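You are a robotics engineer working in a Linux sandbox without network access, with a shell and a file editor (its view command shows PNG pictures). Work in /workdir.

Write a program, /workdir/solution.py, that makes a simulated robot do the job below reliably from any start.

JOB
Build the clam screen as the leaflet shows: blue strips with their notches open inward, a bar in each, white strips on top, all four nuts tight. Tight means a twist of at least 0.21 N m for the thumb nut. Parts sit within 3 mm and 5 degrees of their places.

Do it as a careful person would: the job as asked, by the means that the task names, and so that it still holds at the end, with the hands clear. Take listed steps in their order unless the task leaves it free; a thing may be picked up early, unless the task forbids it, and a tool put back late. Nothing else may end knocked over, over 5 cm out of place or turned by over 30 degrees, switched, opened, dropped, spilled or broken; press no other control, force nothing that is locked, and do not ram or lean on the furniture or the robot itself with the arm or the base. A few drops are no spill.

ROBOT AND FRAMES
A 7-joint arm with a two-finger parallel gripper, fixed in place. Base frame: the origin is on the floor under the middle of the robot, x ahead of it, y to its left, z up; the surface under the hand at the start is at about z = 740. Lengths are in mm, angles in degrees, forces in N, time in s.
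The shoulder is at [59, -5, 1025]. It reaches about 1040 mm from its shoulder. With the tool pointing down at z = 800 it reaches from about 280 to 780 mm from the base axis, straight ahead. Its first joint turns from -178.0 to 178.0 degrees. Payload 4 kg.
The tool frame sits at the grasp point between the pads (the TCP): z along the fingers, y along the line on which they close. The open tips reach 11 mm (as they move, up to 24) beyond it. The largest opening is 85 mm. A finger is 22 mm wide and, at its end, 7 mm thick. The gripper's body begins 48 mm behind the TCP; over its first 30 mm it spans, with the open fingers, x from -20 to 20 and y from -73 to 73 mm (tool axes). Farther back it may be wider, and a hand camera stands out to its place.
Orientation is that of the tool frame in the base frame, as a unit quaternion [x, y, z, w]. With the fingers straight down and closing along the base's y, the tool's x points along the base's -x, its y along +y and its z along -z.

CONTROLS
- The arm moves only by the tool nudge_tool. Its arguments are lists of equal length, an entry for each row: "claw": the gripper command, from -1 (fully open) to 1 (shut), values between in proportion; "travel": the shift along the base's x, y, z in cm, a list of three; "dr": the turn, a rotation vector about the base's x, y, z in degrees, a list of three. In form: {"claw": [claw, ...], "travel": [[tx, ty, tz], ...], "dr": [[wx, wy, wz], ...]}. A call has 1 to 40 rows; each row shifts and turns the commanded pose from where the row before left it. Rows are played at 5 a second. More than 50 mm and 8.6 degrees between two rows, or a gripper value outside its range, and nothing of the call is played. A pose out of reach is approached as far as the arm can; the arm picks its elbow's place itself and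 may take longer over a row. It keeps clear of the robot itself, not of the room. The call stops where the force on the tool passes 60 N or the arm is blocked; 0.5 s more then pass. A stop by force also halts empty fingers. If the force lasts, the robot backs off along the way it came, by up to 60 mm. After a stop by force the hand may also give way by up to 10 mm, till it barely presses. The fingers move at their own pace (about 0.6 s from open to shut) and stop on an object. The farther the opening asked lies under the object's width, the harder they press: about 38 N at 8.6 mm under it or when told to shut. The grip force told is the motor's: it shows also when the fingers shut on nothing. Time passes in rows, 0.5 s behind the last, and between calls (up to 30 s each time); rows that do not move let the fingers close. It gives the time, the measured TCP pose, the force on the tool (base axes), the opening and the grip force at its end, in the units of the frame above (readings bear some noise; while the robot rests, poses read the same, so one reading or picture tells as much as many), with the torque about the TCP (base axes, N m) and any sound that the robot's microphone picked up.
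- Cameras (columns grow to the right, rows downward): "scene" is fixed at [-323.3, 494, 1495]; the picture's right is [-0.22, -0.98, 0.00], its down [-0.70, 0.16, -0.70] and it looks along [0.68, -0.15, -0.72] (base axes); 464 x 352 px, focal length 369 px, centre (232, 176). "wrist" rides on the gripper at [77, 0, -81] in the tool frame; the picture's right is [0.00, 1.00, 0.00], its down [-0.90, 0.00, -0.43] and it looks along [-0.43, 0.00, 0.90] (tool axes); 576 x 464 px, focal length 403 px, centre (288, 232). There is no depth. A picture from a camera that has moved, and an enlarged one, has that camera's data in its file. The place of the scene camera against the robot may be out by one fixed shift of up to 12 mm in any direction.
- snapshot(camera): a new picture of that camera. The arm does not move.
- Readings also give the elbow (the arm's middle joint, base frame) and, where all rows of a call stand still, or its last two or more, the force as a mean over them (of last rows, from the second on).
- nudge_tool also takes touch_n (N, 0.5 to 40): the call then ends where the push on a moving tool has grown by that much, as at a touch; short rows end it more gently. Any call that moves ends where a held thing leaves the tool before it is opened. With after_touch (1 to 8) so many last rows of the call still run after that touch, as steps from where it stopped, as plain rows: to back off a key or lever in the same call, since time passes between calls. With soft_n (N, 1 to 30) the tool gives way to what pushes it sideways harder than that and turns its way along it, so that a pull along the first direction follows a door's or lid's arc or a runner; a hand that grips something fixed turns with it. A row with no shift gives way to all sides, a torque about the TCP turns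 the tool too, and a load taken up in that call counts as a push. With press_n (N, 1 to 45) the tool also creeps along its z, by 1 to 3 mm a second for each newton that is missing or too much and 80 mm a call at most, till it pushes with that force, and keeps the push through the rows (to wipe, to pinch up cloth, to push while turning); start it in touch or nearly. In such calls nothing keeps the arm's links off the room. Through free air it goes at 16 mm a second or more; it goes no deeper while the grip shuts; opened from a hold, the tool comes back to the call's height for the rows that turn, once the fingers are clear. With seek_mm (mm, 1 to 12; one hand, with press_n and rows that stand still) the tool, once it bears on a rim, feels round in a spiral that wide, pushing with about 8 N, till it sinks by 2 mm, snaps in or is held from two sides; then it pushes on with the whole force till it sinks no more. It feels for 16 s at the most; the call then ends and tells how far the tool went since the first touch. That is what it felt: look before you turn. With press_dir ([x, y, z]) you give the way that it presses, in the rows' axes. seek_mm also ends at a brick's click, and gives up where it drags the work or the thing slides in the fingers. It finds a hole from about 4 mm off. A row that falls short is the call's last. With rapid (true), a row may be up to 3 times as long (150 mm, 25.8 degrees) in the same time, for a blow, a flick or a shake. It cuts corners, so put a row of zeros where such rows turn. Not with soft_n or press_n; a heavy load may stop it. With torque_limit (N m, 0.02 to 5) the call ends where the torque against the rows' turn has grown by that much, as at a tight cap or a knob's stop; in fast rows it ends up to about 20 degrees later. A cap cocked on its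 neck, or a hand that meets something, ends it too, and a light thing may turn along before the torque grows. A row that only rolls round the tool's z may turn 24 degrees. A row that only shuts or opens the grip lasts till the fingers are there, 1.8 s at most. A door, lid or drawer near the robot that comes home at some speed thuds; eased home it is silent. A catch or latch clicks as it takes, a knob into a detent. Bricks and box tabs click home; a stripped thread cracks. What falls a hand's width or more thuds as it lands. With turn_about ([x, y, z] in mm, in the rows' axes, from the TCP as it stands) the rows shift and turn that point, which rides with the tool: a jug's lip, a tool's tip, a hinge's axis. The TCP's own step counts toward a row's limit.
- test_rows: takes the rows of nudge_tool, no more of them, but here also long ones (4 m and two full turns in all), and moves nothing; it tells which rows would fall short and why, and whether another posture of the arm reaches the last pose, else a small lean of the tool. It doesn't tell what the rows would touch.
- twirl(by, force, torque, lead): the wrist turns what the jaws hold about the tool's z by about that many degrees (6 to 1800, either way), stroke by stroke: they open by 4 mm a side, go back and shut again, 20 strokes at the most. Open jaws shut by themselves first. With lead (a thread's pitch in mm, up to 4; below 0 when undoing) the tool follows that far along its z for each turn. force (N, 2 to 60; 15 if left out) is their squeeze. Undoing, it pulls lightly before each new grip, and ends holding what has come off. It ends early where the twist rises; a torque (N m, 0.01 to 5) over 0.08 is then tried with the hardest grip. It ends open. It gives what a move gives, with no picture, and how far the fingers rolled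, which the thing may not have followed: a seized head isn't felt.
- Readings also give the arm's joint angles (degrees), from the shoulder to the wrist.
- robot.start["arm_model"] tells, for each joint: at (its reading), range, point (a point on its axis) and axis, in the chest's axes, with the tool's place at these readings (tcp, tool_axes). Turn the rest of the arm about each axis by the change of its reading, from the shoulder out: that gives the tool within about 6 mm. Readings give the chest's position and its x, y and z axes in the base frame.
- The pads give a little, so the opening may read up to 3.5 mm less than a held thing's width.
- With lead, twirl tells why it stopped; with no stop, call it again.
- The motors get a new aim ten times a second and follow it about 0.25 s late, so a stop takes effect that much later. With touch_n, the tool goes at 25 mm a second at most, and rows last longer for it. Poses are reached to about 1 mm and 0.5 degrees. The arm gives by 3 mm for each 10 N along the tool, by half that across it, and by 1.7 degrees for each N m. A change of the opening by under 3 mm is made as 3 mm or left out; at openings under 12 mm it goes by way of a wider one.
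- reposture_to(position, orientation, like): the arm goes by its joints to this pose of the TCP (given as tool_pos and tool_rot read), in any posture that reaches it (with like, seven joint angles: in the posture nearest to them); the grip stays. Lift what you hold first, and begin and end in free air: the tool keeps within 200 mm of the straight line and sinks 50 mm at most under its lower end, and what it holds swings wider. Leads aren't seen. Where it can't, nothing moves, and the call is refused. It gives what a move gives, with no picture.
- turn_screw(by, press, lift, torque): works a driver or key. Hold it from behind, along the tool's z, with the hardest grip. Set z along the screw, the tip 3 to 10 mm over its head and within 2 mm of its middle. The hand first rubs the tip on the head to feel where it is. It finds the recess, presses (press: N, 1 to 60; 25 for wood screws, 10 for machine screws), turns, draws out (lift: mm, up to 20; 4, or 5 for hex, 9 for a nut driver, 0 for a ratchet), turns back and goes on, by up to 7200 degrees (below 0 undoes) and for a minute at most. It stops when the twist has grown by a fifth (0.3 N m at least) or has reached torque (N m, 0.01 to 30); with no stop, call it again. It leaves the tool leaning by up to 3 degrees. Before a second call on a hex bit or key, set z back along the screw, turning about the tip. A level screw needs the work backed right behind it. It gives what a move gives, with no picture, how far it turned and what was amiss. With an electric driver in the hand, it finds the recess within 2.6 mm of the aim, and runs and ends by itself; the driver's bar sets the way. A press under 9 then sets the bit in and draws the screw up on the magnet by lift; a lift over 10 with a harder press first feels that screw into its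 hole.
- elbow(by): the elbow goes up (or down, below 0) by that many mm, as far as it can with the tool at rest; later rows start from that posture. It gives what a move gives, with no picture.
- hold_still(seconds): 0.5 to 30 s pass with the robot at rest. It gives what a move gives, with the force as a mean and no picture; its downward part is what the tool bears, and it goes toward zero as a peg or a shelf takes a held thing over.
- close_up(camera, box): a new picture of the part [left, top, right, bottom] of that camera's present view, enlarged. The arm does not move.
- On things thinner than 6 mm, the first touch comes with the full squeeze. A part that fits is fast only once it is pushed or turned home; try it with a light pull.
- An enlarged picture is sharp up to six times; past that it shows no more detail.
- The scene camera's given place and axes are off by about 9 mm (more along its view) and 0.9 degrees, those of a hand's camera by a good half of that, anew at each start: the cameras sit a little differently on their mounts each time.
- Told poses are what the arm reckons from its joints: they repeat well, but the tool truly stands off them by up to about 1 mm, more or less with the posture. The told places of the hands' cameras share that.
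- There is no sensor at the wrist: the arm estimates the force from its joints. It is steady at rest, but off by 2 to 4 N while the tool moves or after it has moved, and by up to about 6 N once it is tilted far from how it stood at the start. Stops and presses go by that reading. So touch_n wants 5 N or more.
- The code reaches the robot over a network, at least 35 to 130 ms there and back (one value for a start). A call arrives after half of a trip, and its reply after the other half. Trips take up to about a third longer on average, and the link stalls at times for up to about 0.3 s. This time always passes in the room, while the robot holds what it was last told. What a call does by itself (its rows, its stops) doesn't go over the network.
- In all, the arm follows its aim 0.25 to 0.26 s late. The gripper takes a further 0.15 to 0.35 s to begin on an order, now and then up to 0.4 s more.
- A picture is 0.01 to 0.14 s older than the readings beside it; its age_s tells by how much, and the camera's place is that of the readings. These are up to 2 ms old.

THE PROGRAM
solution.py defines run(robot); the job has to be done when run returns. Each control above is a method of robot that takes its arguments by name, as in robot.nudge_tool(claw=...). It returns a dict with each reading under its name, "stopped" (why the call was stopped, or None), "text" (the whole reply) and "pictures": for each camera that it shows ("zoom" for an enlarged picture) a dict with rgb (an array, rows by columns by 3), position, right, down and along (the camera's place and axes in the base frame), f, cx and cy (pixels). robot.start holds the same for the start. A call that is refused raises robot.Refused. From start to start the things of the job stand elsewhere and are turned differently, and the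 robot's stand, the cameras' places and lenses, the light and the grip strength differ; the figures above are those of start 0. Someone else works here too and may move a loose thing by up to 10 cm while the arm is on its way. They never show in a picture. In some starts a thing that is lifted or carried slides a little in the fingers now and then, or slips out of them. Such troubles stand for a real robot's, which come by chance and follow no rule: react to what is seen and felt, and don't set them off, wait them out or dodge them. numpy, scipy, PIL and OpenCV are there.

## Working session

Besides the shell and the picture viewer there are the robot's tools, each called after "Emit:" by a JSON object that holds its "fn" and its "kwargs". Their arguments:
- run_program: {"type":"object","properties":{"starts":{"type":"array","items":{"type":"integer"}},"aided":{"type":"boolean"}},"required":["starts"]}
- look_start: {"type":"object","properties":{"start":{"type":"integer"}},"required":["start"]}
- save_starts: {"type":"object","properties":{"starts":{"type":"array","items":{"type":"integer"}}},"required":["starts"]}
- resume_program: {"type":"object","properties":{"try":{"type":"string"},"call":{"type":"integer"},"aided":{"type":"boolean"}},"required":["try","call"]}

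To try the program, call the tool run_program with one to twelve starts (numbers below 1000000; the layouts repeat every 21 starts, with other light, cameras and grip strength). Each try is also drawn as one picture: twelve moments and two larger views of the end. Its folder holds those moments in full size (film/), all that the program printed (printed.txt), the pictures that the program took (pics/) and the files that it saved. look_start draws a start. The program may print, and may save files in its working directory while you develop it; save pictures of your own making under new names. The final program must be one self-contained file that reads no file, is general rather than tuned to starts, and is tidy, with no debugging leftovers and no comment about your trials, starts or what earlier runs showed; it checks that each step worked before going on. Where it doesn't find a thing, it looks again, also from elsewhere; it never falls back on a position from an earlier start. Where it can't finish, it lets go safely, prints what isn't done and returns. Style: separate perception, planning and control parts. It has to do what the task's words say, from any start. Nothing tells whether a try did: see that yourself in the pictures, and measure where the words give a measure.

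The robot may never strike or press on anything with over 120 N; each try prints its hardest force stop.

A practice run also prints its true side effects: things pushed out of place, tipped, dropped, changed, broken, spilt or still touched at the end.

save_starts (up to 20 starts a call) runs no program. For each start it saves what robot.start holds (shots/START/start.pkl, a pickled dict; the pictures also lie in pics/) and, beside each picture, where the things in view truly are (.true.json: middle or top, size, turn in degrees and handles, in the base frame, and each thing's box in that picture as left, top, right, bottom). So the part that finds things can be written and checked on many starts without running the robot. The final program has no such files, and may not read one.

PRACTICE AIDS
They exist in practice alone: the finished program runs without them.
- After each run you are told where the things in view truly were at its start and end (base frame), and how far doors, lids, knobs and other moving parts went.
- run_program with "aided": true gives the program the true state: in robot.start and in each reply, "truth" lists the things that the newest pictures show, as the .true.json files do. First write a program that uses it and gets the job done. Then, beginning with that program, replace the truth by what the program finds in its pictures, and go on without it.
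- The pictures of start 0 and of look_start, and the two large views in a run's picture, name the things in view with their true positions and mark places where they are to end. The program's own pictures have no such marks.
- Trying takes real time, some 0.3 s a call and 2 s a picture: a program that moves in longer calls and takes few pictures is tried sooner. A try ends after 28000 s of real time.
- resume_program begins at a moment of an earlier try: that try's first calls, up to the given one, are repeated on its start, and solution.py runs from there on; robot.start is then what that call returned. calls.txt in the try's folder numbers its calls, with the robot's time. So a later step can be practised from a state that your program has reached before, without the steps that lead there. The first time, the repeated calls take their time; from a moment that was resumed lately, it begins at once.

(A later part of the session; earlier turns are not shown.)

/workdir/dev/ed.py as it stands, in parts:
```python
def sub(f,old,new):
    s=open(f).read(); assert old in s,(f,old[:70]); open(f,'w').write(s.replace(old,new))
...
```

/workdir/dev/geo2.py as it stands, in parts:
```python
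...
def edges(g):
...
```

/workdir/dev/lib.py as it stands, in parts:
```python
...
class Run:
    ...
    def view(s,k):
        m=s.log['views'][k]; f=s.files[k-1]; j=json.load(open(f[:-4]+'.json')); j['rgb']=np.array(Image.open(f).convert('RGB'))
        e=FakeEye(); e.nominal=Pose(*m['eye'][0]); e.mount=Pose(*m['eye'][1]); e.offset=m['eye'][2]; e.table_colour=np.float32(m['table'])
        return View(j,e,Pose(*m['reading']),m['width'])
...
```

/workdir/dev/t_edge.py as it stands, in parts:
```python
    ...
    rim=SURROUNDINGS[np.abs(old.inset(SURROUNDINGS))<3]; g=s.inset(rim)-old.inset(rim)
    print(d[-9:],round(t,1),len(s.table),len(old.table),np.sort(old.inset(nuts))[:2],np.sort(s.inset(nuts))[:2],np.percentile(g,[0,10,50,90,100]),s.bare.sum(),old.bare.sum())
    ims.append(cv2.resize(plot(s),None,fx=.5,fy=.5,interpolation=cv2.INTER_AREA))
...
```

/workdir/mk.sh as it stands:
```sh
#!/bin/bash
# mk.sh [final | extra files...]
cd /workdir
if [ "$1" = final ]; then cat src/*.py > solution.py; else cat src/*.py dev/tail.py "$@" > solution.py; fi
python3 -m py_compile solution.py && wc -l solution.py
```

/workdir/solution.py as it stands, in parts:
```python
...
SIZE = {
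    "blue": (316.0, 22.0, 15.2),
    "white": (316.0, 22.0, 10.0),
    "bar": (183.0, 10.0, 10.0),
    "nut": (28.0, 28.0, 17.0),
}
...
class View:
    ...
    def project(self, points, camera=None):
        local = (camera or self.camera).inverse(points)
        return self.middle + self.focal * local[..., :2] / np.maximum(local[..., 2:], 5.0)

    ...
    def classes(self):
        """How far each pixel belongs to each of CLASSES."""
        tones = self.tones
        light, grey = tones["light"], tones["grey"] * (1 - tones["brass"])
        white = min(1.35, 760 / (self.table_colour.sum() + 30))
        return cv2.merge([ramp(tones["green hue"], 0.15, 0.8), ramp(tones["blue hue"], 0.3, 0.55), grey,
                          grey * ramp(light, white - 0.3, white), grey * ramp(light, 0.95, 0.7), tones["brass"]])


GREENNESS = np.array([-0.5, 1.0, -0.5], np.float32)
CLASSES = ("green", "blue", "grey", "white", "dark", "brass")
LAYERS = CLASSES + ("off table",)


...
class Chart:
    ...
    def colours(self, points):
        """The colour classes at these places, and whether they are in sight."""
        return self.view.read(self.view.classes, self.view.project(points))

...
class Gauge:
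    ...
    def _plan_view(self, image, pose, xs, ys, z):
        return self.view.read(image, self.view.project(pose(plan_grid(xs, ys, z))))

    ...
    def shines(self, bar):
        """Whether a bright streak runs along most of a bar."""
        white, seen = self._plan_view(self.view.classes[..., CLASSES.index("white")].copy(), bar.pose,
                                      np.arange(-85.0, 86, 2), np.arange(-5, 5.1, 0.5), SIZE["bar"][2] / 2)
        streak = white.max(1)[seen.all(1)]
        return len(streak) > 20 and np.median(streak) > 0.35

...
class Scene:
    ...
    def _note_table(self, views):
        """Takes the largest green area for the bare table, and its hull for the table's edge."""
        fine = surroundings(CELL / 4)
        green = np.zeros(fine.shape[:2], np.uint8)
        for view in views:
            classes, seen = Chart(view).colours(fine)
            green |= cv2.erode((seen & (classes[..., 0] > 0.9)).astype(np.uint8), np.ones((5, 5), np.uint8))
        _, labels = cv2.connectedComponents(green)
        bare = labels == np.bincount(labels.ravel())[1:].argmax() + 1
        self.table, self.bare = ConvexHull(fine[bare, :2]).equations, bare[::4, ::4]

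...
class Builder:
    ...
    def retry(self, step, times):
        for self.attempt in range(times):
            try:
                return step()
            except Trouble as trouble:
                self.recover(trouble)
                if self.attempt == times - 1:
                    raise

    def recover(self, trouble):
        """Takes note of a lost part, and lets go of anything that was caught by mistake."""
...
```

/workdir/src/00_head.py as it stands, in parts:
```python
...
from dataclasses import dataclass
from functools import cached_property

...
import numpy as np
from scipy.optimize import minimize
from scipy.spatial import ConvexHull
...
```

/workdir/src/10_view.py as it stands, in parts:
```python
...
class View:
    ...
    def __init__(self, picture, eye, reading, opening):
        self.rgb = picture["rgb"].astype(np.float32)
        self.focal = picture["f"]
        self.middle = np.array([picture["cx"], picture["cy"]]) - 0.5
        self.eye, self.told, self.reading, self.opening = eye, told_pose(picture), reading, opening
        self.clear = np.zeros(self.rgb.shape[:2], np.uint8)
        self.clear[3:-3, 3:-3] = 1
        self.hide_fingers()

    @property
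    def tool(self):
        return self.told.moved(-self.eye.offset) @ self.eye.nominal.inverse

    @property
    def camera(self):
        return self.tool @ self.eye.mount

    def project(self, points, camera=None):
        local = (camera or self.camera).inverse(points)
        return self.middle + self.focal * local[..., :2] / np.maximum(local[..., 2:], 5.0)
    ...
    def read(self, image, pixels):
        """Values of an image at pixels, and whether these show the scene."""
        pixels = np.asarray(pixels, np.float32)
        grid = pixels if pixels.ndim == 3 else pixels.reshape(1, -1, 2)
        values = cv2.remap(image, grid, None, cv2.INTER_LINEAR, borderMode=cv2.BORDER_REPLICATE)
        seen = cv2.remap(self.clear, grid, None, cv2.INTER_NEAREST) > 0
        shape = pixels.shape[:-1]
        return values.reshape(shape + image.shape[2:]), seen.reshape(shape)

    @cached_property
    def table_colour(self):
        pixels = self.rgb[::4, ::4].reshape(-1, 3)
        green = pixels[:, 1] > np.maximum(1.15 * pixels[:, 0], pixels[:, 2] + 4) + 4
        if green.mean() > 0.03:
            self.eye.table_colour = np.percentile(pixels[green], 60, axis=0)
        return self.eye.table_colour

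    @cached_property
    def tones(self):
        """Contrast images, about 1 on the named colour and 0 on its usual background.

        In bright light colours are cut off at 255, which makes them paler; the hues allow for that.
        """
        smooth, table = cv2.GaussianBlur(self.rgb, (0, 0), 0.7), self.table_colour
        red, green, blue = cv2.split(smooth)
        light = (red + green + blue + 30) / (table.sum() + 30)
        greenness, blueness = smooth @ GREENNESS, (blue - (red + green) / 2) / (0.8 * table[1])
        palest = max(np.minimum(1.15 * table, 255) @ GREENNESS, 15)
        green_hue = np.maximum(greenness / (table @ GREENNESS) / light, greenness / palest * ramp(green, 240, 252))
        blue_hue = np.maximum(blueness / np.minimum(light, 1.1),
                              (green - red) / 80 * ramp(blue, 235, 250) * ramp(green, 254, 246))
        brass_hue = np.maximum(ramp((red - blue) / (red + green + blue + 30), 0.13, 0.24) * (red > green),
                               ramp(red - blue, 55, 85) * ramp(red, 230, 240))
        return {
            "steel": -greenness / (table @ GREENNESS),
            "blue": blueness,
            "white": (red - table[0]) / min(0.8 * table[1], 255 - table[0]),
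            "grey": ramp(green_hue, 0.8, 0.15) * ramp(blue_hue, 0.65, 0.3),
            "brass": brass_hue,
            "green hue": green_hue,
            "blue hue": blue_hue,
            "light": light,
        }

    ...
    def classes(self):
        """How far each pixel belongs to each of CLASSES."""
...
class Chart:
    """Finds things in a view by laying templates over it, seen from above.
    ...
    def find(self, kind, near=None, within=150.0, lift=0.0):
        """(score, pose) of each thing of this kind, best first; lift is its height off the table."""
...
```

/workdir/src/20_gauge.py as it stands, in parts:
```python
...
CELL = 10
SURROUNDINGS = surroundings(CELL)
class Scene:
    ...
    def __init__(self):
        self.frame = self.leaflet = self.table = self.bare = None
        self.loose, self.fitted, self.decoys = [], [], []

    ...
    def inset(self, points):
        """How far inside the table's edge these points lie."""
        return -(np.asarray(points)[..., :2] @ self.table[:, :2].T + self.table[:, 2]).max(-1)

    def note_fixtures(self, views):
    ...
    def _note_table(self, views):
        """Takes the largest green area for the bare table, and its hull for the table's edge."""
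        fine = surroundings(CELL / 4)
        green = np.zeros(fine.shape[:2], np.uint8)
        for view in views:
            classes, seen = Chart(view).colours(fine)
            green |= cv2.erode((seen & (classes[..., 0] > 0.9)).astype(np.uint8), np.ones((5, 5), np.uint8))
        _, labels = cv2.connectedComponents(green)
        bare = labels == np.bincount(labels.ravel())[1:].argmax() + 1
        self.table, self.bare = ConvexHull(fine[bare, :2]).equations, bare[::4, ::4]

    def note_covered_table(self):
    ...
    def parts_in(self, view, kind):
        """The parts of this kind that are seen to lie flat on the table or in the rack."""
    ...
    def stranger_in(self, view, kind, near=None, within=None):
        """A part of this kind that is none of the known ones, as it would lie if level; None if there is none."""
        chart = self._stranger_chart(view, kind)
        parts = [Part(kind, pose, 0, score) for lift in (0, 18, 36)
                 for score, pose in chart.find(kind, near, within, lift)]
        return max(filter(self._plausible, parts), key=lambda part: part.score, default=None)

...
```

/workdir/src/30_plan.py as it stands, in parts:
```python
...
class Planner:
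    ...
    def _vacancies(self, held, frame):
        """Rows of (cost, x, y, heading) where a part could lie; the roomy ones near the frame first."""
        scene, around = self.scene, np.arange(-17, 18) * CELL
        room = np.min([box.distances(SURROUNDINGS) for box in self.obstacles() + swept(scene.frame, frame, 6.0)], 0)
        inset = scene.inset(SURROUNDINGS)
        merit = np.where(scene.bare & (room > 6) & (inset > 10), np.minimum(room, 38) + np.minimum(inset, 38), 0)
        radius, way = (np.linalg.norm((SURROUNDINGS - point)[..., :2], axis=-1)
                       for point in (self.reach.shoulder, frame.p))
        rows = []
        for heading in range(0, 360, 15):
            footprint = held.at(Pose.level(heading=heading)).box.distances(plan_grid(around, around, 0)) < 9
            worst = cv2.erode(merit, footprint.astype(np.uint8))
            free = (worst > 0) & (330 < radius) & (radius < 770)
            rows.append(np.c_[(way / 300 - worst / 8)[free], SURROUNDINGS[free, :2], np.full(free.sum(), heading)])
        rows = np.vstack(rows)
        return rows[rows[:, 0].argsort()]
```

```bash
cd /workdir; cat dev/t_bear.py; cat dev/lib.py; ls runs/052_start6010/pics | head -40; cat runs/052_start6010/printed.txt; dmesg 2>/dev/null | tail; free -m; cat /sys/fs/cgroup/memory.max /sys/fs/cgroup/memory.events 2>/dev/null; ls -la --time-style=full-iso runs/052_start6010
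```

```text
exec(open('/workdir/dev/lib.py').read())
cv2.setNumThreads(1)
for d in sorted(glob.glob('/workdir/runs/'+sys.argv[1]+'*')):
    r=Run(d.split('/')[-1]); st=unp(r.log['check'][0][2]); s=Scene(); s.__dict__.update(st['scene']); old=s.loose; s.loose=[]
    views=[r.view(k) for k in range(1,12)]
    for v in views: v.eye.__dict__.update(st['eye'])
    s._note_table(views); seen=[]
    for v in views: v.hide_fingers(); seen+=s.note_parts(v)
    print(d[-9:],[(k,len(s.of_kind(k)),sum(p.kind==k for p in old)) for k in SIZE],[(sum(span(p.pose.p,n.pose.p)<8 for p in seen),round(n.score,2),round(float(s.inset(n.pose.p)))) for n in s.of_kind('nut')],flush=True)
import glob,pickle,sys,time,numpy as np
np.set_printoptions(suppress=True,linewidth=200,precision=2)
exec(''.join(open(f).read() for f in sorted(glob.glob('/workdir/src/*.py'))))
from PIL import Image,ImageDraw
class FakeEye:
    def __init__(s):
        s.nominal=Pose((77,0,-80.9),euler('xyz',-25.5,0,90)); s.mount=s.nominal; s.offset=np.zeros(3); s.slack=10; s.table_colour=np.array([95,150,100.])
KIND={'screen frame':'frame','steel bar':'bar','notched strip':'blue','clamp strip':'white','thumb nut':'nut'}
def truths(L):
    T=[]
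    for l in L:
        for t in (l.get('truth') or l['o'].get('truth') or []):
            k=KIND.get(t['name']); c=np.array(t['centre'])
            if k and not any(k==a and span(c,b)<5 for a,b,_ in T): T.append((k,c,t['yaw']+(90 if k=='bar' else 0)))
    return T
def outline(view,kind,pose,im,col):
    if kind=='leaflet': P=[(0,-212,0),(0,212,0),(157,212,267),(157,-212,267)]
    else:
        a,b,h=(332,200,20) if kind=='frame' else SIZE[kind]; P=[(-a/2,-b/2,h),(a/2,-b/2,h),(a/2,b/2,h),(-a/2,b/2,h)]
    cv2.polylines(im,[(view.project(pose(P))*16).astype(np.int32)],True,col,1,cv2.LINE_AA,4)

TRACES=[]
_Trace=Trace
class Trace(_Trace):
    def __init__(s,view,tone,pose,edges,reach,least=0.1):
        super().__init__(view,tone,pose,edges,reach,least); s.pose,s.edges=pose,edges; TRACES[:]=[s]
def overlay(v,z=1):
    im=cv2.resize(v.rgb.astype(np.uint8),None,fx=z,fy=z,interpolation=cv2.INTER_CUBIC)
    cs,_=cv2.findContours(cv2.resize(v.clear,None,fx=z,fy=z,interpolation=cv2.INTER_NEAREST),cv2.RETR_LIST,cv2.CHAIN_APPROX_SIMPLE); cv2.drawContours(im,cs,-1,(255,0,255),1)
    for tr in TRACES:
        for p in tr.view.project(tr.pose(tr.edges[:,0])): cv2.circle(im,tuple(((p+.5)*z-.5).clip(-1e4,1e4).round().astype(int).tolist()),1,(255,0,0),-1)
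        for p in tr.pixels: cv2.circle(im,tuple(((p+.5)*z-.5).round().astype(int).tolist()),1,(255,255,0),-1)
    TRACES.clear()
    return im
def sheet(ims,cols,f='/tmp/a.png'):
    ims=list(ims)+[np.zeros_like(ims[0])]*(-len(ims)%cols)
    Image.fromarray(np.vstack([np.hstack(ims[i:i+cols]) for i in range(0,len(ims),cols)])).save(f)

import json,io
class _U(pickle.Unpickler):
    def find_class(s,m,n): return globals()[n] if n in ('Pose','Part','Grasp') else super().find_class(m,n)
def unp(b): return _U(io.BytesIO(b)).load()
def show(p): return np.r_[p.p,Rotation.from_matrix(p.R).as_euler('ZYX',degrees=True)]
class Run:
    def __init__(s,d):
        s.d=glob.glob(f'/workdir/runs/{d}*')[0]; s.log=pickle.load(open(s.d+'/log.pkl','rb')); s.files=[f for f in sorted(glob.glob(s.d+'/pics/*wrist.png'),key=lambda f:int(f.split('/')[-1].split('_')[0])) if not f.split('/')[-1].startswith('000')]
        s.files=s.files[len(s.files)-len(s.log['views']):]
    def view(s,k):
        m=s.log['views'][k]; f=s.files[k-1]; j=json.load(open(f[:-4]+'.json')); j['rgb']=np.array(Image.open(f).convert('RGB'))
        e=FakeEye(); e.nominal=Pose(*m['eye'][0]); e.mount=Pose(*m['eye'][1]); e.offset=m['eye'][2]; e.table_colour=np.float32(m['table'])
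        return View(j,e,Pose(*m['reading']),m['width'])
    def calls(s,k=None): return [(n,i,unp(b)) for n,i,b in s.log['rec'] if k is None or i==k]
    def state(s,k):
        c=s.log['views'][k]['call']; return unp([b for n,cc,b in s.log['check'] if cc<=c][-1])
def plot(sc,frames=(),marks=()):
    im=np.full((800,800,3),255,np.uint8); P=lambda p:np.c_[(p[:,0]+200)*.55,800-(p[:,1]+300)*.55].astype(np.int32)
    for p in P(SURROUNDINGS[sc.bare]): cv2.circle(im,tuple(p.tolist()),1,(0,190,0),-1)
    for p in sc.loose: cv2.polylines(im,[cv2.convexHull(P(p.outline()))],True,(0,0,0))
    for f in (sc.frame,*frames): cv2.polylines(im,[cv2.convexHull(P(f(lattice((-166,166),(-100,100),0))))],True,(0,0,255))
    for r in (340,690,760): cv2.polylines(im,[P(r*unit(np.arange(-50,101.))+(59,-5,0))],False,(255,0,255))
    for m in marks: cv2.circle(im,tuple(P(m[None])[0].tolist()),3,(255,0,0),-1)
    return im
000_scene.json
000_scene.png
000_wrist.json
000_wrist.png
005_wrist.json
005_wrist.png
010_wrist.json
010_wrist.png
013_wrist.json
013_wrist.png
017_wrist.json
017_wrist.png
020_wrist.json
020_wrist.png
025_wrist.json
025_wrist.png
028_wrist.json
028_wrist.png
031_wrist.json
031_wrist.png
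035_wrist.json
035_wrist.png
039_wrist.json
039_wrist.png
043_wrist.json
043_wrist.png
047_wrist.json
047_wrist.png
051_wrist.json
051_wrist.png
054_wrist.json
054_wrist.png
058_wrist.json
058_wrist.png
062_wrist.json
062_wrist.png
065_wrist.json
065_wrist.png
               total        used        free      shared  buff/cache   available
Mem:            3984         347        3581          13         282        3636
Swap:              0           0           0
total 1460
drwxr-xr-x   4 agent agent    4096 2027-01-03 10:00:50.693833482 +0000 .
drwxr-xr-x 165 agent agent    4096 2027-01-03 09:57:53.469826007 +0000 ..
-rw-r--r--   1 agent agent    1075 1970-01-01 00:00:00.000000000 +0000 calls.txt
drwxr-xr-x   2 agent agent    4096 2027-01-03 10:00:50.529833475 +0000 film
-rw-r--r--   1 agent agent 1347599 1970-01-01 00:00:00.000000000 +0000 film.png
-rw-r--r--   1 agent agent    3996 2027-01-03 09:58:27.037827423 +0000 log.txt
drwxr-xr-x   2 agent agent    4096 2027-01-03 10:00:45.825833277 +0000 pics
-rw-r--r--   1 agent agent       0 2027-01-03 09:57:18.494727878 +0000 printed.txt
-rw-r--r--   1 agent agent  117748 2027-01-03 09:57:18.198030136 +0000 solution.py
```

```bash
cd /workdir; cat dev/ed.py; cat >> dev/t_mem.py <<'EOF'
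print(np.__version__, {k:(a.dtype.name) for k,a in v.tones.items()}, v.classes.dtype, v.table_colour.dtype)
import tracemalloc
for name,f in (('table',lambda:s._note_table(views)),('frame',lambda:Chart(views[0]).find('frame')),('leaf',lambda:Chart(views[0]).find('leaflet')),('bar',lambda:s.parts_in(views[0],'bar')),('nut',lambda:s.parts_in(views[0],'nut')),('str',lambda:s.stranger_in(views[0],'blue'))):
    tracemalloc.start(); f(); print(name, tracemalloc.get_traced_memory()[1]>>20); tracemalloc.stop()
EOF
python3 dev/t_mem.py 052_start6010 | tail -7
```

```text
def sub(f,old,new):
    s=open(f).read(); assert old in s,(f,old[:70]); open(f,'w').write(s.replace(old,new))
def cut(f,a,b,new):
    s=open(f).read(); i=s.index(a); j=s.index(b,i) if b else len(s); open(f,'w').write(s[:i]+new+s[j:])
H,V,G,P,A,B=['/workdir/src/'+n+'.py' for n in ('00_head','10_view','20_gauge','30_plan','40_arm','50_build')]
T='/workdir/dev/tail.py'
2.3.5 {'steel': 'float32', 'blue': 'float32', 'white': 'float32', 'grey': 'float32', 'brass': 'float32', 'green hue': 'float32', 'blue hue': 'float32', 'light': 'float32'} float32 float32
table 79
frame 18
leaf 6
bar 171
nut 130
str 215
```

```bash
cd /workdir; grep -n "\.table\b\|cached_property\|\.rgb" src/*.py dev/tail.py dev/lib.py; cat > /tmp/e.py <<'EOF'
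exec(open('/workdir/dev/ed.py').read())
sub(H,"from functools import cached_property","from functools import cached_property, lru_cache")
sub(H,"from scipy.optimize import minimize","from scipy.ndimage import map_coordinates\nfrom scipy.optimize import minimize")
sub(V,'self.rgb = picture["rgb"].astype(np.float32)','self.rgb = picture["rgb"]')
sub(V,'pixels = self.rgb[::4, ::4].reshape(-1, 3)','pixels = self.rgb[::4, ::4].reshape(-1, 3).astype(np.float32)')
sub(V,'cv2.GaussianBlur(self.rgb, (0, 0), 0.7)','cv2.GaussianBlur(self.rgb.astype(np.float32), (0, 0), 0.7)')
sub(V,'''    @cached_property
    def tones(self):''','''    @property
    @lru_cache(maxsize=6)
    def tones(self):''')
sub(V,'''    @cached_property
    def classes(self):''','''    @property
    @lru_cache(maxsize=4)
    def classes(self):''')
sub(G,"self.frame = self.leaflet = self.table = self.bare = None","self.frame = self.leaflet = self.insets = self.bare = None")
sub(G,'''        return -(np.asarray(points)[..., :2] @ self.table[:, :2].T + self.table[:, 2]).max(-1)
''','''        cells = (points.reshape(-1, 3) - SURROUNDINGS[0, 0])[:, :2] / CELL
        return map_coordinates(self.insets, cells.T, order=1, mode="nearest").reshape(points.shape[:-1])
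''')
sub(G,'''        self.table, self.bare = ConvexHull(fine[bare, :2]).equations, bare[::4, ::4]
''','''        edges = ConvexHull(fine[bare, :2]).equations
        self.insets, self.bare = -(SURROUNDINGS[..., :2] @ edges[:, :2].T + edges[:, 2]).max(-1), bare[::4, ::4]
''')
sub(P,'''        inset = scene.inset(SURROUNDINGS)
        merit = np.where(scene.bare & (room > 6) & (inset > 10), np.minimum(room, 38) + np.minimum(inset, 38), 0)
''','''        usable = scene.bare & (room > 6) & (scene.insets > 10)
        merit = usable * (np.minimum(room, 38) + np.minimum(scene.insets, 38))
''')
EOF
python3 /tmp/e.py; sed -i 's/len(s.table)/0/' dev/t_mem.py; python3 dev/t_mem.py 052_start6010 | grep -v "^parts"; grep -n "inset(" src/*.py
```

```text
src/00_head.py:12:from functools import cached_property
src/10_view.py:21:        self.rgb = picture["rgb"].astype(np.float32)
src/10_view.py:25:        self.clear = np.zeros(self.rgb.shape[:2], np.uint8)
src/10_view.py:89:    @cached_property
src/10_view.py:91:        pixels = self.rgb[::4, ::4].reshape(-1, 3)
src/10_view.py:97:    @cached_property
src/10_view.py:103:        smooth, table = cv2.GaussianBlur(self.rgb, (0, 0), 0.7), self.table_colour
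src/10_view.py:124:    @cached_property
src/10_view.py:149:    @cached_property
src/10_view.py:153:    @cached_property
src/20_gauge.py:375:        self.frame = self.leaflet = self.table = self.bare = None
src/20_gauge.py:390:        return -(np.asarray(points)[..., :2] @ self.table[:, :2].T + self.table[:, 2]).max(-1)
src/20_gauge.py:409:        self.table, self.bare = ConvexHull(fine[bare, :2]).equations, bare[::4, ::4]
dev/lib.py:28:    im=cv2.resize(v.rgb.astype(np.uint8),None,fx=z,fy=z,interpolation=cv2.INTER_CUBIC)
start peak MB 103 now 103 cpu 0.6
True 0
fix peak MB 317 now 225 cpu 10.1
cov peak MB 317 now 274 cpu 32.6
[('bar', 0.94), ('bar', 0.93), ('bar', 0.93), ('bar', 0.93), ('bar', 0.93), ('bar', 0.92), ('bar', 0.92), ('bar', 0.91), ('blue', 0.98), ('blue', 0.98), ('white', 0.97), ('white', 0.96), ('nut', 0.96), ('nut', 0.96), ('nut', 0.95), ('nut', 0.95)]
2.3.5 {'steel': 'float32', 'blue': 'float32', 'white': 'float32', 'grey': 'float32', 'brass': 'float32', 'green hue': 'float32', 'blue hue': 'float32', 'light': 'float32'} float32 float32
table 152
frame 32
leaf 6
bar 59
nut 48
str 70
src/10_view.py:251:            fits = np.maximum(fits, (self.inset(self.view.behind(points)) < 0)[..., None] * weights[:, -1])
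src/10_view.py:298:            keep = self.inset(self.view.behind(places)) > template.inset if self.inset else slice(None)
src/20_gauge.py:388:    def inset(self, points):
src/20_gauge.py:481:        on_table = self.inset((part.pose.p + part.axis) / 2).min() > TEMPLATES[part.kind].inset
src/30_plan.py:431:            if self.scene.inset(corners).min() > 15 and self.workable(goal, 8.0):
```

```bash
cd /workdir; cat dev/tr.sh dev/show.sh; bash dev/tr.sh 052_start6022 8 14 | cut -c1-260
```

```text
#!/bin/bash
# tr.sh run [before] [after] [max] : log lines around troubles
grep -m ${4:-3} -B${2:-8} -A${3:-2} '!! TROUBLE' /workdir/runs/$1*/log.txt | sed -e 's/  */ /g' -e 's/ 0\. 0\. *\]/]/g' -e "s/{'touch_n': \([0-9.]*\)}/T\1/" -e 's/stopped in row \([0-9]*\): the force on the tool changed.*/TOUCH\1/' | cut -c1-${W:-190}
#!/bin/bash
# show.sh run t0 t1 [drop-regex]
awk -v a=$2 -v b=$3 '$1>a && $1<b' /workdir/runs/$1*/log.txt | sed -e 's/  */ /g' -e 's/ -\?0\. -\?0\. *\]/]/g' -e "s/{'touch_n': \([0-9.]*\)}/T\1/" -e 's/stopped in row \([0-9]*\): the force on the tool changed.*/TOUCH\1/' -e "${Q:-s/ q \[[^]]*\]//}" -e 's/ c[0-9]* / /' | grep -v "spot_frame\|find_frame\|> fit\|recover\|stranger_in\|> let_go\|> look_for\|> find \|> pick\|sight_lost\|= gauge_held\|= grasp\|${4:-zzzz}" | cut -c1-${W:-150}
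 713.7 c342 . twirl 0 {'by': 1800, 'lead': 1.0, 'torque': 0.4} [216.9, 450.3, 815.8] F [0.9, -0.9, -0.4] w 38.9 q [96, 44, 40, 99, -36, 52, -172] {'fingers rolled': 730.0, 'strokes': 5} 
 767.8 c343 . twirl 0 {'by': 1800, 'lead': 1.0, 'torque': 0.4} [216.8, 449.5, 815.2] F [1.4, 0.1, -1.2] w 38.9 q [86, 40, 25, 99, -23, 46, -127] the twist at the wrist rose to the torque ask
 767.8 c343 > fit 0
 767.8 c343 > fetch nut[-143. -85. 51.5 0.]w0 
 767.8 c343 > find nut[-143. -85. 51.5 0.]w0 
 767.8 c343 = grasp pic82 [nut[192.79 361.41 740. 0.]w0,pick[ 1.98 0. 26.35][-0. -7. 0.] o44]
 767.8 c343 > look_for nut[192.79 361.41 740. 0.]w0 
 770.7 c345 . nudge 9 [163.2, 409.4, 927.9] F [2.0, -0.7, -0.4] w 85.1 q [94, 27, 18, 96, 1, 64, -125] stopped in row 7: the arm was blocked (arm near the robot's body); the commanded pose i
 770.7 c345 !! TROUBLE look_for pic82 the arm was stopped: stopped in row 7: the arm was blocked (arm near the robot's body); the commanded pose is now the measured one
 770.7 c345 > recover the arm was stopped: stopped in row 7: the arm was blocked (arm near the robot's body); the commande 
 770.7 c345 > fit 1
 770.7 c345 > find_frame 
 770.7 c345 > spot_frame 
 774.5 c347 . nudge 14 [334.1, 375.7, 1082.1] F [0.4, 0.1, -0.3] w 85.1 q [62, 11, 6, 90, 4, 65, -20] {'stops so far': 1} 
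 774.5 c348 = frame pic83 [379. 414.9 740. 137.16]
 774.5 c348 > fetch nut[-143. -85. 51.5 0.]w0 
 774.5 c348 > find nut[-143. -85. 51.5 0.]w0 
 774.5 c348 = grasp pic83 [nut[192.79 361.41 740. 0.]w0,pick[ 1.98 0. 26.35][-0. -7. 0.] o44]
 774.5 c348 > look_for nut[192.79 361.41 740. 0.]w0 
 779.7 c350 . nudge 15 [134.9, 354.7, 974.7] F [-0.7, -0.5, 0.0] w 85.1 q [90, 11, 0, 110, 18, 59, -98] {'stops so far': 1} 
 779.7 c351 = grasp pic84 [nut[151.89 304.63 740. 0.]w0,pick[ 1.98 0. 26.35][-0. -7. 0.] o44]
 779.7 c351 = grasp pic84 [nut[243.39 298.13 740. 0.]w0,pick[ 1.98 0. 26.35][-0. -7. 0.] o44]
 779.7 c351 = grasp pic84 [nut[192.89 361.88 740. 0.]w0,pick[ 1.98 0. 26.35][-0. -7. 0.] o44]
```

```bash
cd /workdir; for r in 6018 6023; do bash dev/tr.sh 052_start$r 5 14 | grep -v "^.\{14,22\}\. nudge" | cut -c1-200; done; grep -v "^.\{14,22\}\. nudge" runs/052_start6012/log.txt | awk '$1>60 && $1<235' | cut -c1-170 | grep -v "stranger\|part pic\|close_on\|spot_frame\|let_go"
```

```text
 543.0 c314 = grasp pic70 [white[713.95 9.64 740. 45.63]w0,pick[72.51 0. 24.77][-0. -0. 0.] o40]
 543.0 c314 > pick [white[713.95 9.64 740. 45.63]w0] white[ 0. -85. 35.2 0.]w0 
 543.0 c314 = grasp pic70 [white[713.95 9.64 740. 45.63]w0,pick[72.51 0. 24.77][-0. -0. 0.] o40]
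 543.0 c314 > close_on pick[72.51 0. 24.77][-0. -0. 0.] o40 
 548.5 c316 . nudge 17 [662.6, -42.3, 790.7] F [-1.1, 1.0, 0.4] w 40.0 q [10, 56, 30, 70, -28, 61, -112] 
 548.5 c317 !! TROUBLE part pic71 no white strip where it should be
 548.5 c317 > recover no white strip where it should be 
 548.5 c317 > fit 1
 548.5 c317 > find_frame 
 548.5 c317 > spot_frame 
 555.7 c319 . nudge 29 [425.4, 271.7, 1013.4] F [-1.0, 0.7, -0.7] w 85.2 q [26, 19, -14, 90, 4, 66, 10] 
 555.7 c320 = frame pic72 [425.65 283. 740. 140.11]
 555.7 c320 > fetch white[ 0. -85. 35.2 0.]w0 
 555.7 c320 > find white[ 0. -85. 35.2 0.]w0 
 555.7 c320 = grasp pic72 [white[713.95 9.64 740. 45.63]w0,pick[70.55 0. 24.6 ][-0. 7. 0.] o40]
 555.7 c320 > look_for white[713.95 9.64 740. 45.63]w0 
 559.9 c322 . nudge 13 [664.7, 27.9, 966.2] F [0.2, 0.2, -0.1] w 85.2 q [13, 35, 11, 75, 1, 58, -30] 
 559.9 c323 = grasp pic73 [white[642.35 -16.87 740. 46.]w0,pick[72.51 0. 24.77][-0. -0. 0.] o40]
 559.9 c323 > look_for white[642.35 -16.87 740. 46.]w0 
 563.2 c325 . nudge 4 [590.8, -2.6, 967.4] F [1.0, -1.2, 0.8] w 85.2 q [9, 24, 9, 93, 2, 49, -22] 
 571.0 c317 = grasp pic73 [white[804.35 58.27 740. 17.12]w0,pick[69.15 0. 24.77][-0. -0. 0.] o40]
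 571.0 c317 > pick [white[804.35 58.27 740. 17.12]w0] white[ 0. -85. 35.2 0.]w0 
 571.0 c317 = grasp pic73 [white[804.35 58.27 740. 17.12]w0,pick[69.15 0. 24.77][-0. -0. 0.] o40]
 571.0 c317 > close_on pick[69.15 0. 24.77][-0. -0. 0.] o40 
 579.0 c319 . nudge 29 [736.9, 36.4, 790.5] F [-1.0, -0.1, -2.4] w 39.6 q [15, 68, 39, 46, -37, 76, -150] 
 579.0 c320 !! TROUBLE part pic74 no white strip where it should be
 579.0 c320 > recover no white strip where it should be 
 579.0 c320 > fit 1
 579.0 c320 > find_frame 
 579.0 c320 > spot_frame 
 586.9 c322 . nudge 32 [455.9, 372.6, 1012.5] F [-0.1, -0.7, -0.3] w 85.2 q [44, 23, 2, 85, 0, 57, -1] 
 586.9 c323 = frame pic75 [499.75 408.45 740. 132.21]
 586.9 c323 > fetch white[ 0. -85. 35.2 0.]w0 
 586.9 c323 > find white[ 0. -85. 35.2 0.]w0 
 586.9 c323 = grasp pic75 [white[804.35 58.27 740. 17.12]w0,pick[60.6 0. 24.43][-0. 20. 0.] o40]
 586.9 c323 > look_for white[804.35 58.27 740. 17.12]w0 
 591.8 c325 . nudge 15 [750.2, 134.8, 959.0] F [0.2, -1.1, -1.8] w 85.2 q [31, 56, 32, 42, -4, 76, -66] 
 591.8 c326 = grasp pic76 [white[851. 144.56 740. 17.63]w0,pick[69.92 0. 24.6 ][-0. -7. 0.] o40]
 591.8 c326 > look_for white[851. 144.56 740. 17.63]w0 
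 595.1 c328 . nudge 6 [695.7, 230.6, 1074.6] F [1.0, -2.4, -2.4] w 85.2 q [48, 40, 34, 58, 6, 65, -54] 
   66.3 c45     = calibrate pic14 [613.89 460.64 740.   119.52   0.     0.  ]
   66.3 c45       mount [-0.14  1.02 -2.11  0.17  0.78 -0.54]
   67.9 c48     = calibrate pic15 [614.5  460.66 740.   119.32   0.     0.  ]
   67.9 c48       mount [-0.36  1.41 -2.16  0.4   0.81 -0.42]
   74.5 c51     = calibrate pic16 [613.87 460.53 740.   119.53   0.     0.  ]
   74.5 c51       mount [ 0.19  0.8  -2.13  0.15  0.75 -0.58]
   76.1 c54     = calibrate pic17 [613.67 460.53 740.   119.61   0.     0.  ]
   76.1 c54       mount [ 0.35  0.65 -2.08  0.07  0.73 -0.63]
   76.1 c54     leaflet [732.85 579.93 740.    46.25   0.     0.  ] [('bar', 0.94), ('bar', 0.94), ('bar', 0.94), ('bar', 0.92), ('bar', 0.92), ('bar', 0.92), ('bar', 0.9
   76.1 c54     nuts [array([557.63, 265.48, 740.  ]), array([481.88, 321.48, 740.  ]), array([555.38, 185.98, 740.  ]), array([474.63, 248.48, 740.  ])]
   76.1 c54   > fit 0
   76.1 c54    > clear_or_draw 
   76.1 c54     = frame_move pic17 [525.67 356.53 740.   134.61   0.     0.  ]
   76.1 c54     > look_for nut[557.63 265.48 740.     0.     0.     0.  ]w0 
  110.0 c57     > pick [nut[558.8  264.57 740.     0.     0.     0.  ]w0] None 
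  110.0 c57      = grasp pic18 [nut[558.8  264.57 740.     0.     0.     0.  ]w0,pick[ 0.    0.   27.57][-0. -0.  0.] o44]
  118.0 c63     > set_down [525.67 356.53 740.   134.61   0.     0.  ] 
  118.0 c63      = free_spot pic19 [680. 110. 740.  15.   0.   0.]
  124.8 c67    > clear_or_draw 
  124.8 c67     = frame_move pic19 [525.67 356.53 740.   134.61   0.     0.  ]
  124.8 c67     > look_for nut[482.55 321.07 740.     0.     0.     0.  ]w0 
  138.3 c70     > pick [nut[482.8  320.59 740.     0.     0.     0.  ]w0] None 
  138.3 c70      = grasp pic20 [nut[482.8  320.59 740.     0.     0.     0.  ]w0,pick[ 0.    0.   27.57][-0. -0.  0.] o44]
  146.5 c76     > set_down [525.67 356.53 740.   134.61   0.     0.  ] 
  146.5 c76      = free_spot pic21 [120. 680. 740.  90.   0.   0.]
  155.4 c80    > clear_or_draw 
  155.4 c80     = frame_move pic21 [525.67 356.53 740.   134.61   0.     0.  ]
  155.4 c80     > look_for nut[556.8  184.59 740.     0.     0.     0.  ]w0 
  169.8 c83     > pick [nut[556.04 184.42 740.     0.     0.     0.  ]w0] None 
  169.8 c83      = grasp pic22 [nut[556.04 184.42 740.     0.     0.     0.  ]w0,pick[ 0.    0.   27.57][-0. -0.  0.] o44]
  177.7 c89     > set_down [525.67 356.53 740.   134.61   0.     0.  ] 
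  177.7 c89      = free_spot pic23 [720.  40. 740.  15.   0.   0.]
  184.7 c93    > clear_or_draw 
  184.7 c93     = frame_move pic23 [525.67 356.53 740.   134.61   0.     0.  ]
  184.7 c93     > look_for nut[474.29 247.92 740.     0.     0.     0.  ]w0 
  194.5 c96     > pick [nut[473.58 247.74 740.     0.     0.     0.  ]w0] None 
  194.5 c96      = grasp pic24 [nut[473.58 247.74 740.     0.     0.     0.  ]w0,pick[ 0.    0.   27.57][-0. -0.  0.] o44]
  202.3 c102    > set_down [525.67 356.53 740.   134.61   0.     0.  ] 
  202.3 c102     = free_spot pic25 [310. 450. 740.  60.   0.   0.]
  209.9 c106   > clear_or_draw 
  209.9 c106    = frame_move pic25 [525.67 356.53 740.   134.61   0.     0.  ]
  209.9 c106    > find_frame 
  216.0 c109     = frame pic26 [613.59 460.79 740.   119.57   0.     0.  ]
  231.1 c115    > find_frame 
```

```bash
cd /workdir; cat > /tmp/e.py <<'EOF'
exec(open('/workdir/dev/ed.py').read())
sub(B,'''                if self.attempt == times - 1:
                    raise
''','''                if self.attempt == times - 1:
                    raise
                print(f"Trying again, as {trouble}.")
''')
sub(G,'''            classes, seen = Chart(view).colours(fine)
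            green |= cv2.erode((seen & (classes[..., 0] > 0.9)).astype(np.uint8), np.ones((5, 5), np.uint8))
''','''            greenness, seen = view.read(view.layer("green"), view.project(fine))
            green |= cv2.erode((seen & (greenness > 0.9)).astype(np.uint8), np.ones((5, 5), np.uint8))
''')
sub(G,'''        white, seen = self._plan_view(self.view.classes[..., CLASSES.index("white")].copy(), bar.pose,
                                      np.arange(-85.0, 86, 2), np.arange(-5, 5.1, 0.5), SIZE["bar"][2] / 2)
''','''        white, seen = self._plan_view(self.view.layer("white"), bar.pose, np.arange(-85.0, 86, 2),
                                      np.arange(-5, 5.1, 0.5), SIZE["bar"][2] / 2)
''')
sub(V,'''tones["brass"]])

''','''tones["brass"]])

    def layer(self, name):
        """How far each pixel belongs to the named class."""
        return cv2.extractChannel(self.classes, CLASSES.index(name))

''')
sub(B,'print(f"Trying again, as {trouble}.")','print(f"Trying again with {len(self.todo)} parts to go: {trouble}.")')
EOF
python3 /tmp/e.py; python3 dev/t_mem.py 052_start6010 | grep -v "^parts" | cut -c1-150; ./mk.sh final; awk 'length>120' solution.py | wc -l; python3 -m pyflakes solution.py 2>&1 | head; cat dev/t_fuzz.py | head -30
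```

```text
start peak MB 103 now 103 cpu 0.6
True 0
fix peak MB 292 now 249 cpu 9.3
cov peak MB 292 now 278 cpu 26.6
[('bar', 0.94), ('bar', 0.93), ('bar', 0.93), ('bar', 0.93), ('bar', 0.93), ('bar', 0.92), ('bar', 0.92), ('bar', 0.91), ('blue', 0.98), ('blue', 0.98
2.3.5 {'steel': 'float32', 'blue': 'float32', 'white': 'float32', 'grey': 'float32', 'brass': 'float32', 'green hue': 'float32', 'blue hue': 'float32'
table 139
frame 32
leaf 6
bar 59
nut 48
str 70
2272 solution.py
0
python3.13: No module named pyflakes
exec(open('/workdir/dev/lib.py').read())
import collections,traceback,warnings
rng=np.random.default_rng(0); out=collections.Counter()
for run in sys.argv[1:]:
    R=Run(run)
    for name,i,(a,k) in R.calls():
        if not hasattr(Gauge,name): continue
        v=R.view(i)
        for scale in (15,40,120,400,-1):
            ang=rng.uniform(0,360); d=Pose.level(*(abs(scale)*unit(ang))[:2],0,rng.normal()*5); x=a[0]
            if scale<0: v=copy.copy(v); v.__dict__.pop('tones',0); v.__dict__.pop('classes',0); v.rgb=v.rgb*0+rng.uniform(0,255,3).astype(np.float32)
            x=x.at(x.pose@d) if isinstance(x,Part) else x@d
            with warnings.catch_warnings(record=True) as w:
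                warnings.simplefilter('always')
                try: r=getattr(Gauge(v),name)(x,*a[1:],**k); res='none' if r is None else 'ok'
                except Trouble: res='trouble'
                except Exception as e: res='CRASH '+traceback.format_exc().split('\n')[-4].strip()[:80]+repr(e)[:60]
                if w: res+=' WARN '+str(w[0].message)[:30]+str(w[0].lineno)
            out[(name,getattr(x,'kind',''),scale if res=='ok' else '',res)]+=1
for k,v in sorted(out.items(),key=str): print(k,v)
```

```bash
cd /workdir; cat > dev/lint.py <<'EOF'
import ast,re,collections
s=open('/workdir/solution.py').read(); t=ast.parse(s)
names=set()
for n in ast.walk(t):
    if isinstance(n,(ast.FunctionDef,ast.ClassDef)): names.add(n.name)
    elif isinstance(n,ast.Name) and isinstance(n.ctx,ast.Store): names.add(n.id)
    elif isinstance(n,ast.Attribute) and isinstance(n.ctx,ast.Store): names.add(n.attr)
    elif isinstance(n,ast.alias): names.add(n.asname or n.name)
used=collections.Counter(n.id if isinstance(n,ast.Name) else n.attr for n in ast.walk(t) if isinstance(n,(ast.Name,ast.Attribute)) and isinstance(n.ctx,ast.Load))
print('unused',[n for n in names if not used[n] and not n.startswith('_')])
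for f in ast.walk(t):
    if isinstance(f,ast.FunctionDef):
        loads={n.id for n in ast.walk(f) if isinstance(n,ast.Name) and isinstance(n.ctx,ast.Load)}
        st={n.id for n in ast.walk(f) if isinstance(n,ast.Name) and isinstance(n.ctx,ast.Store)}|{a.arg for a in f.args.args}
        u=[x for x in st-loads if x not in('_',)]
        if u: print(f.name,u)
EOF
python3 dev/lint.py; cp -r src dev/keep/src_053; python3 dev/t_fuzz.py 052_start6008 | grep -i "crash\|warn"
```

```text
unused ['run']
excess ['self']
```

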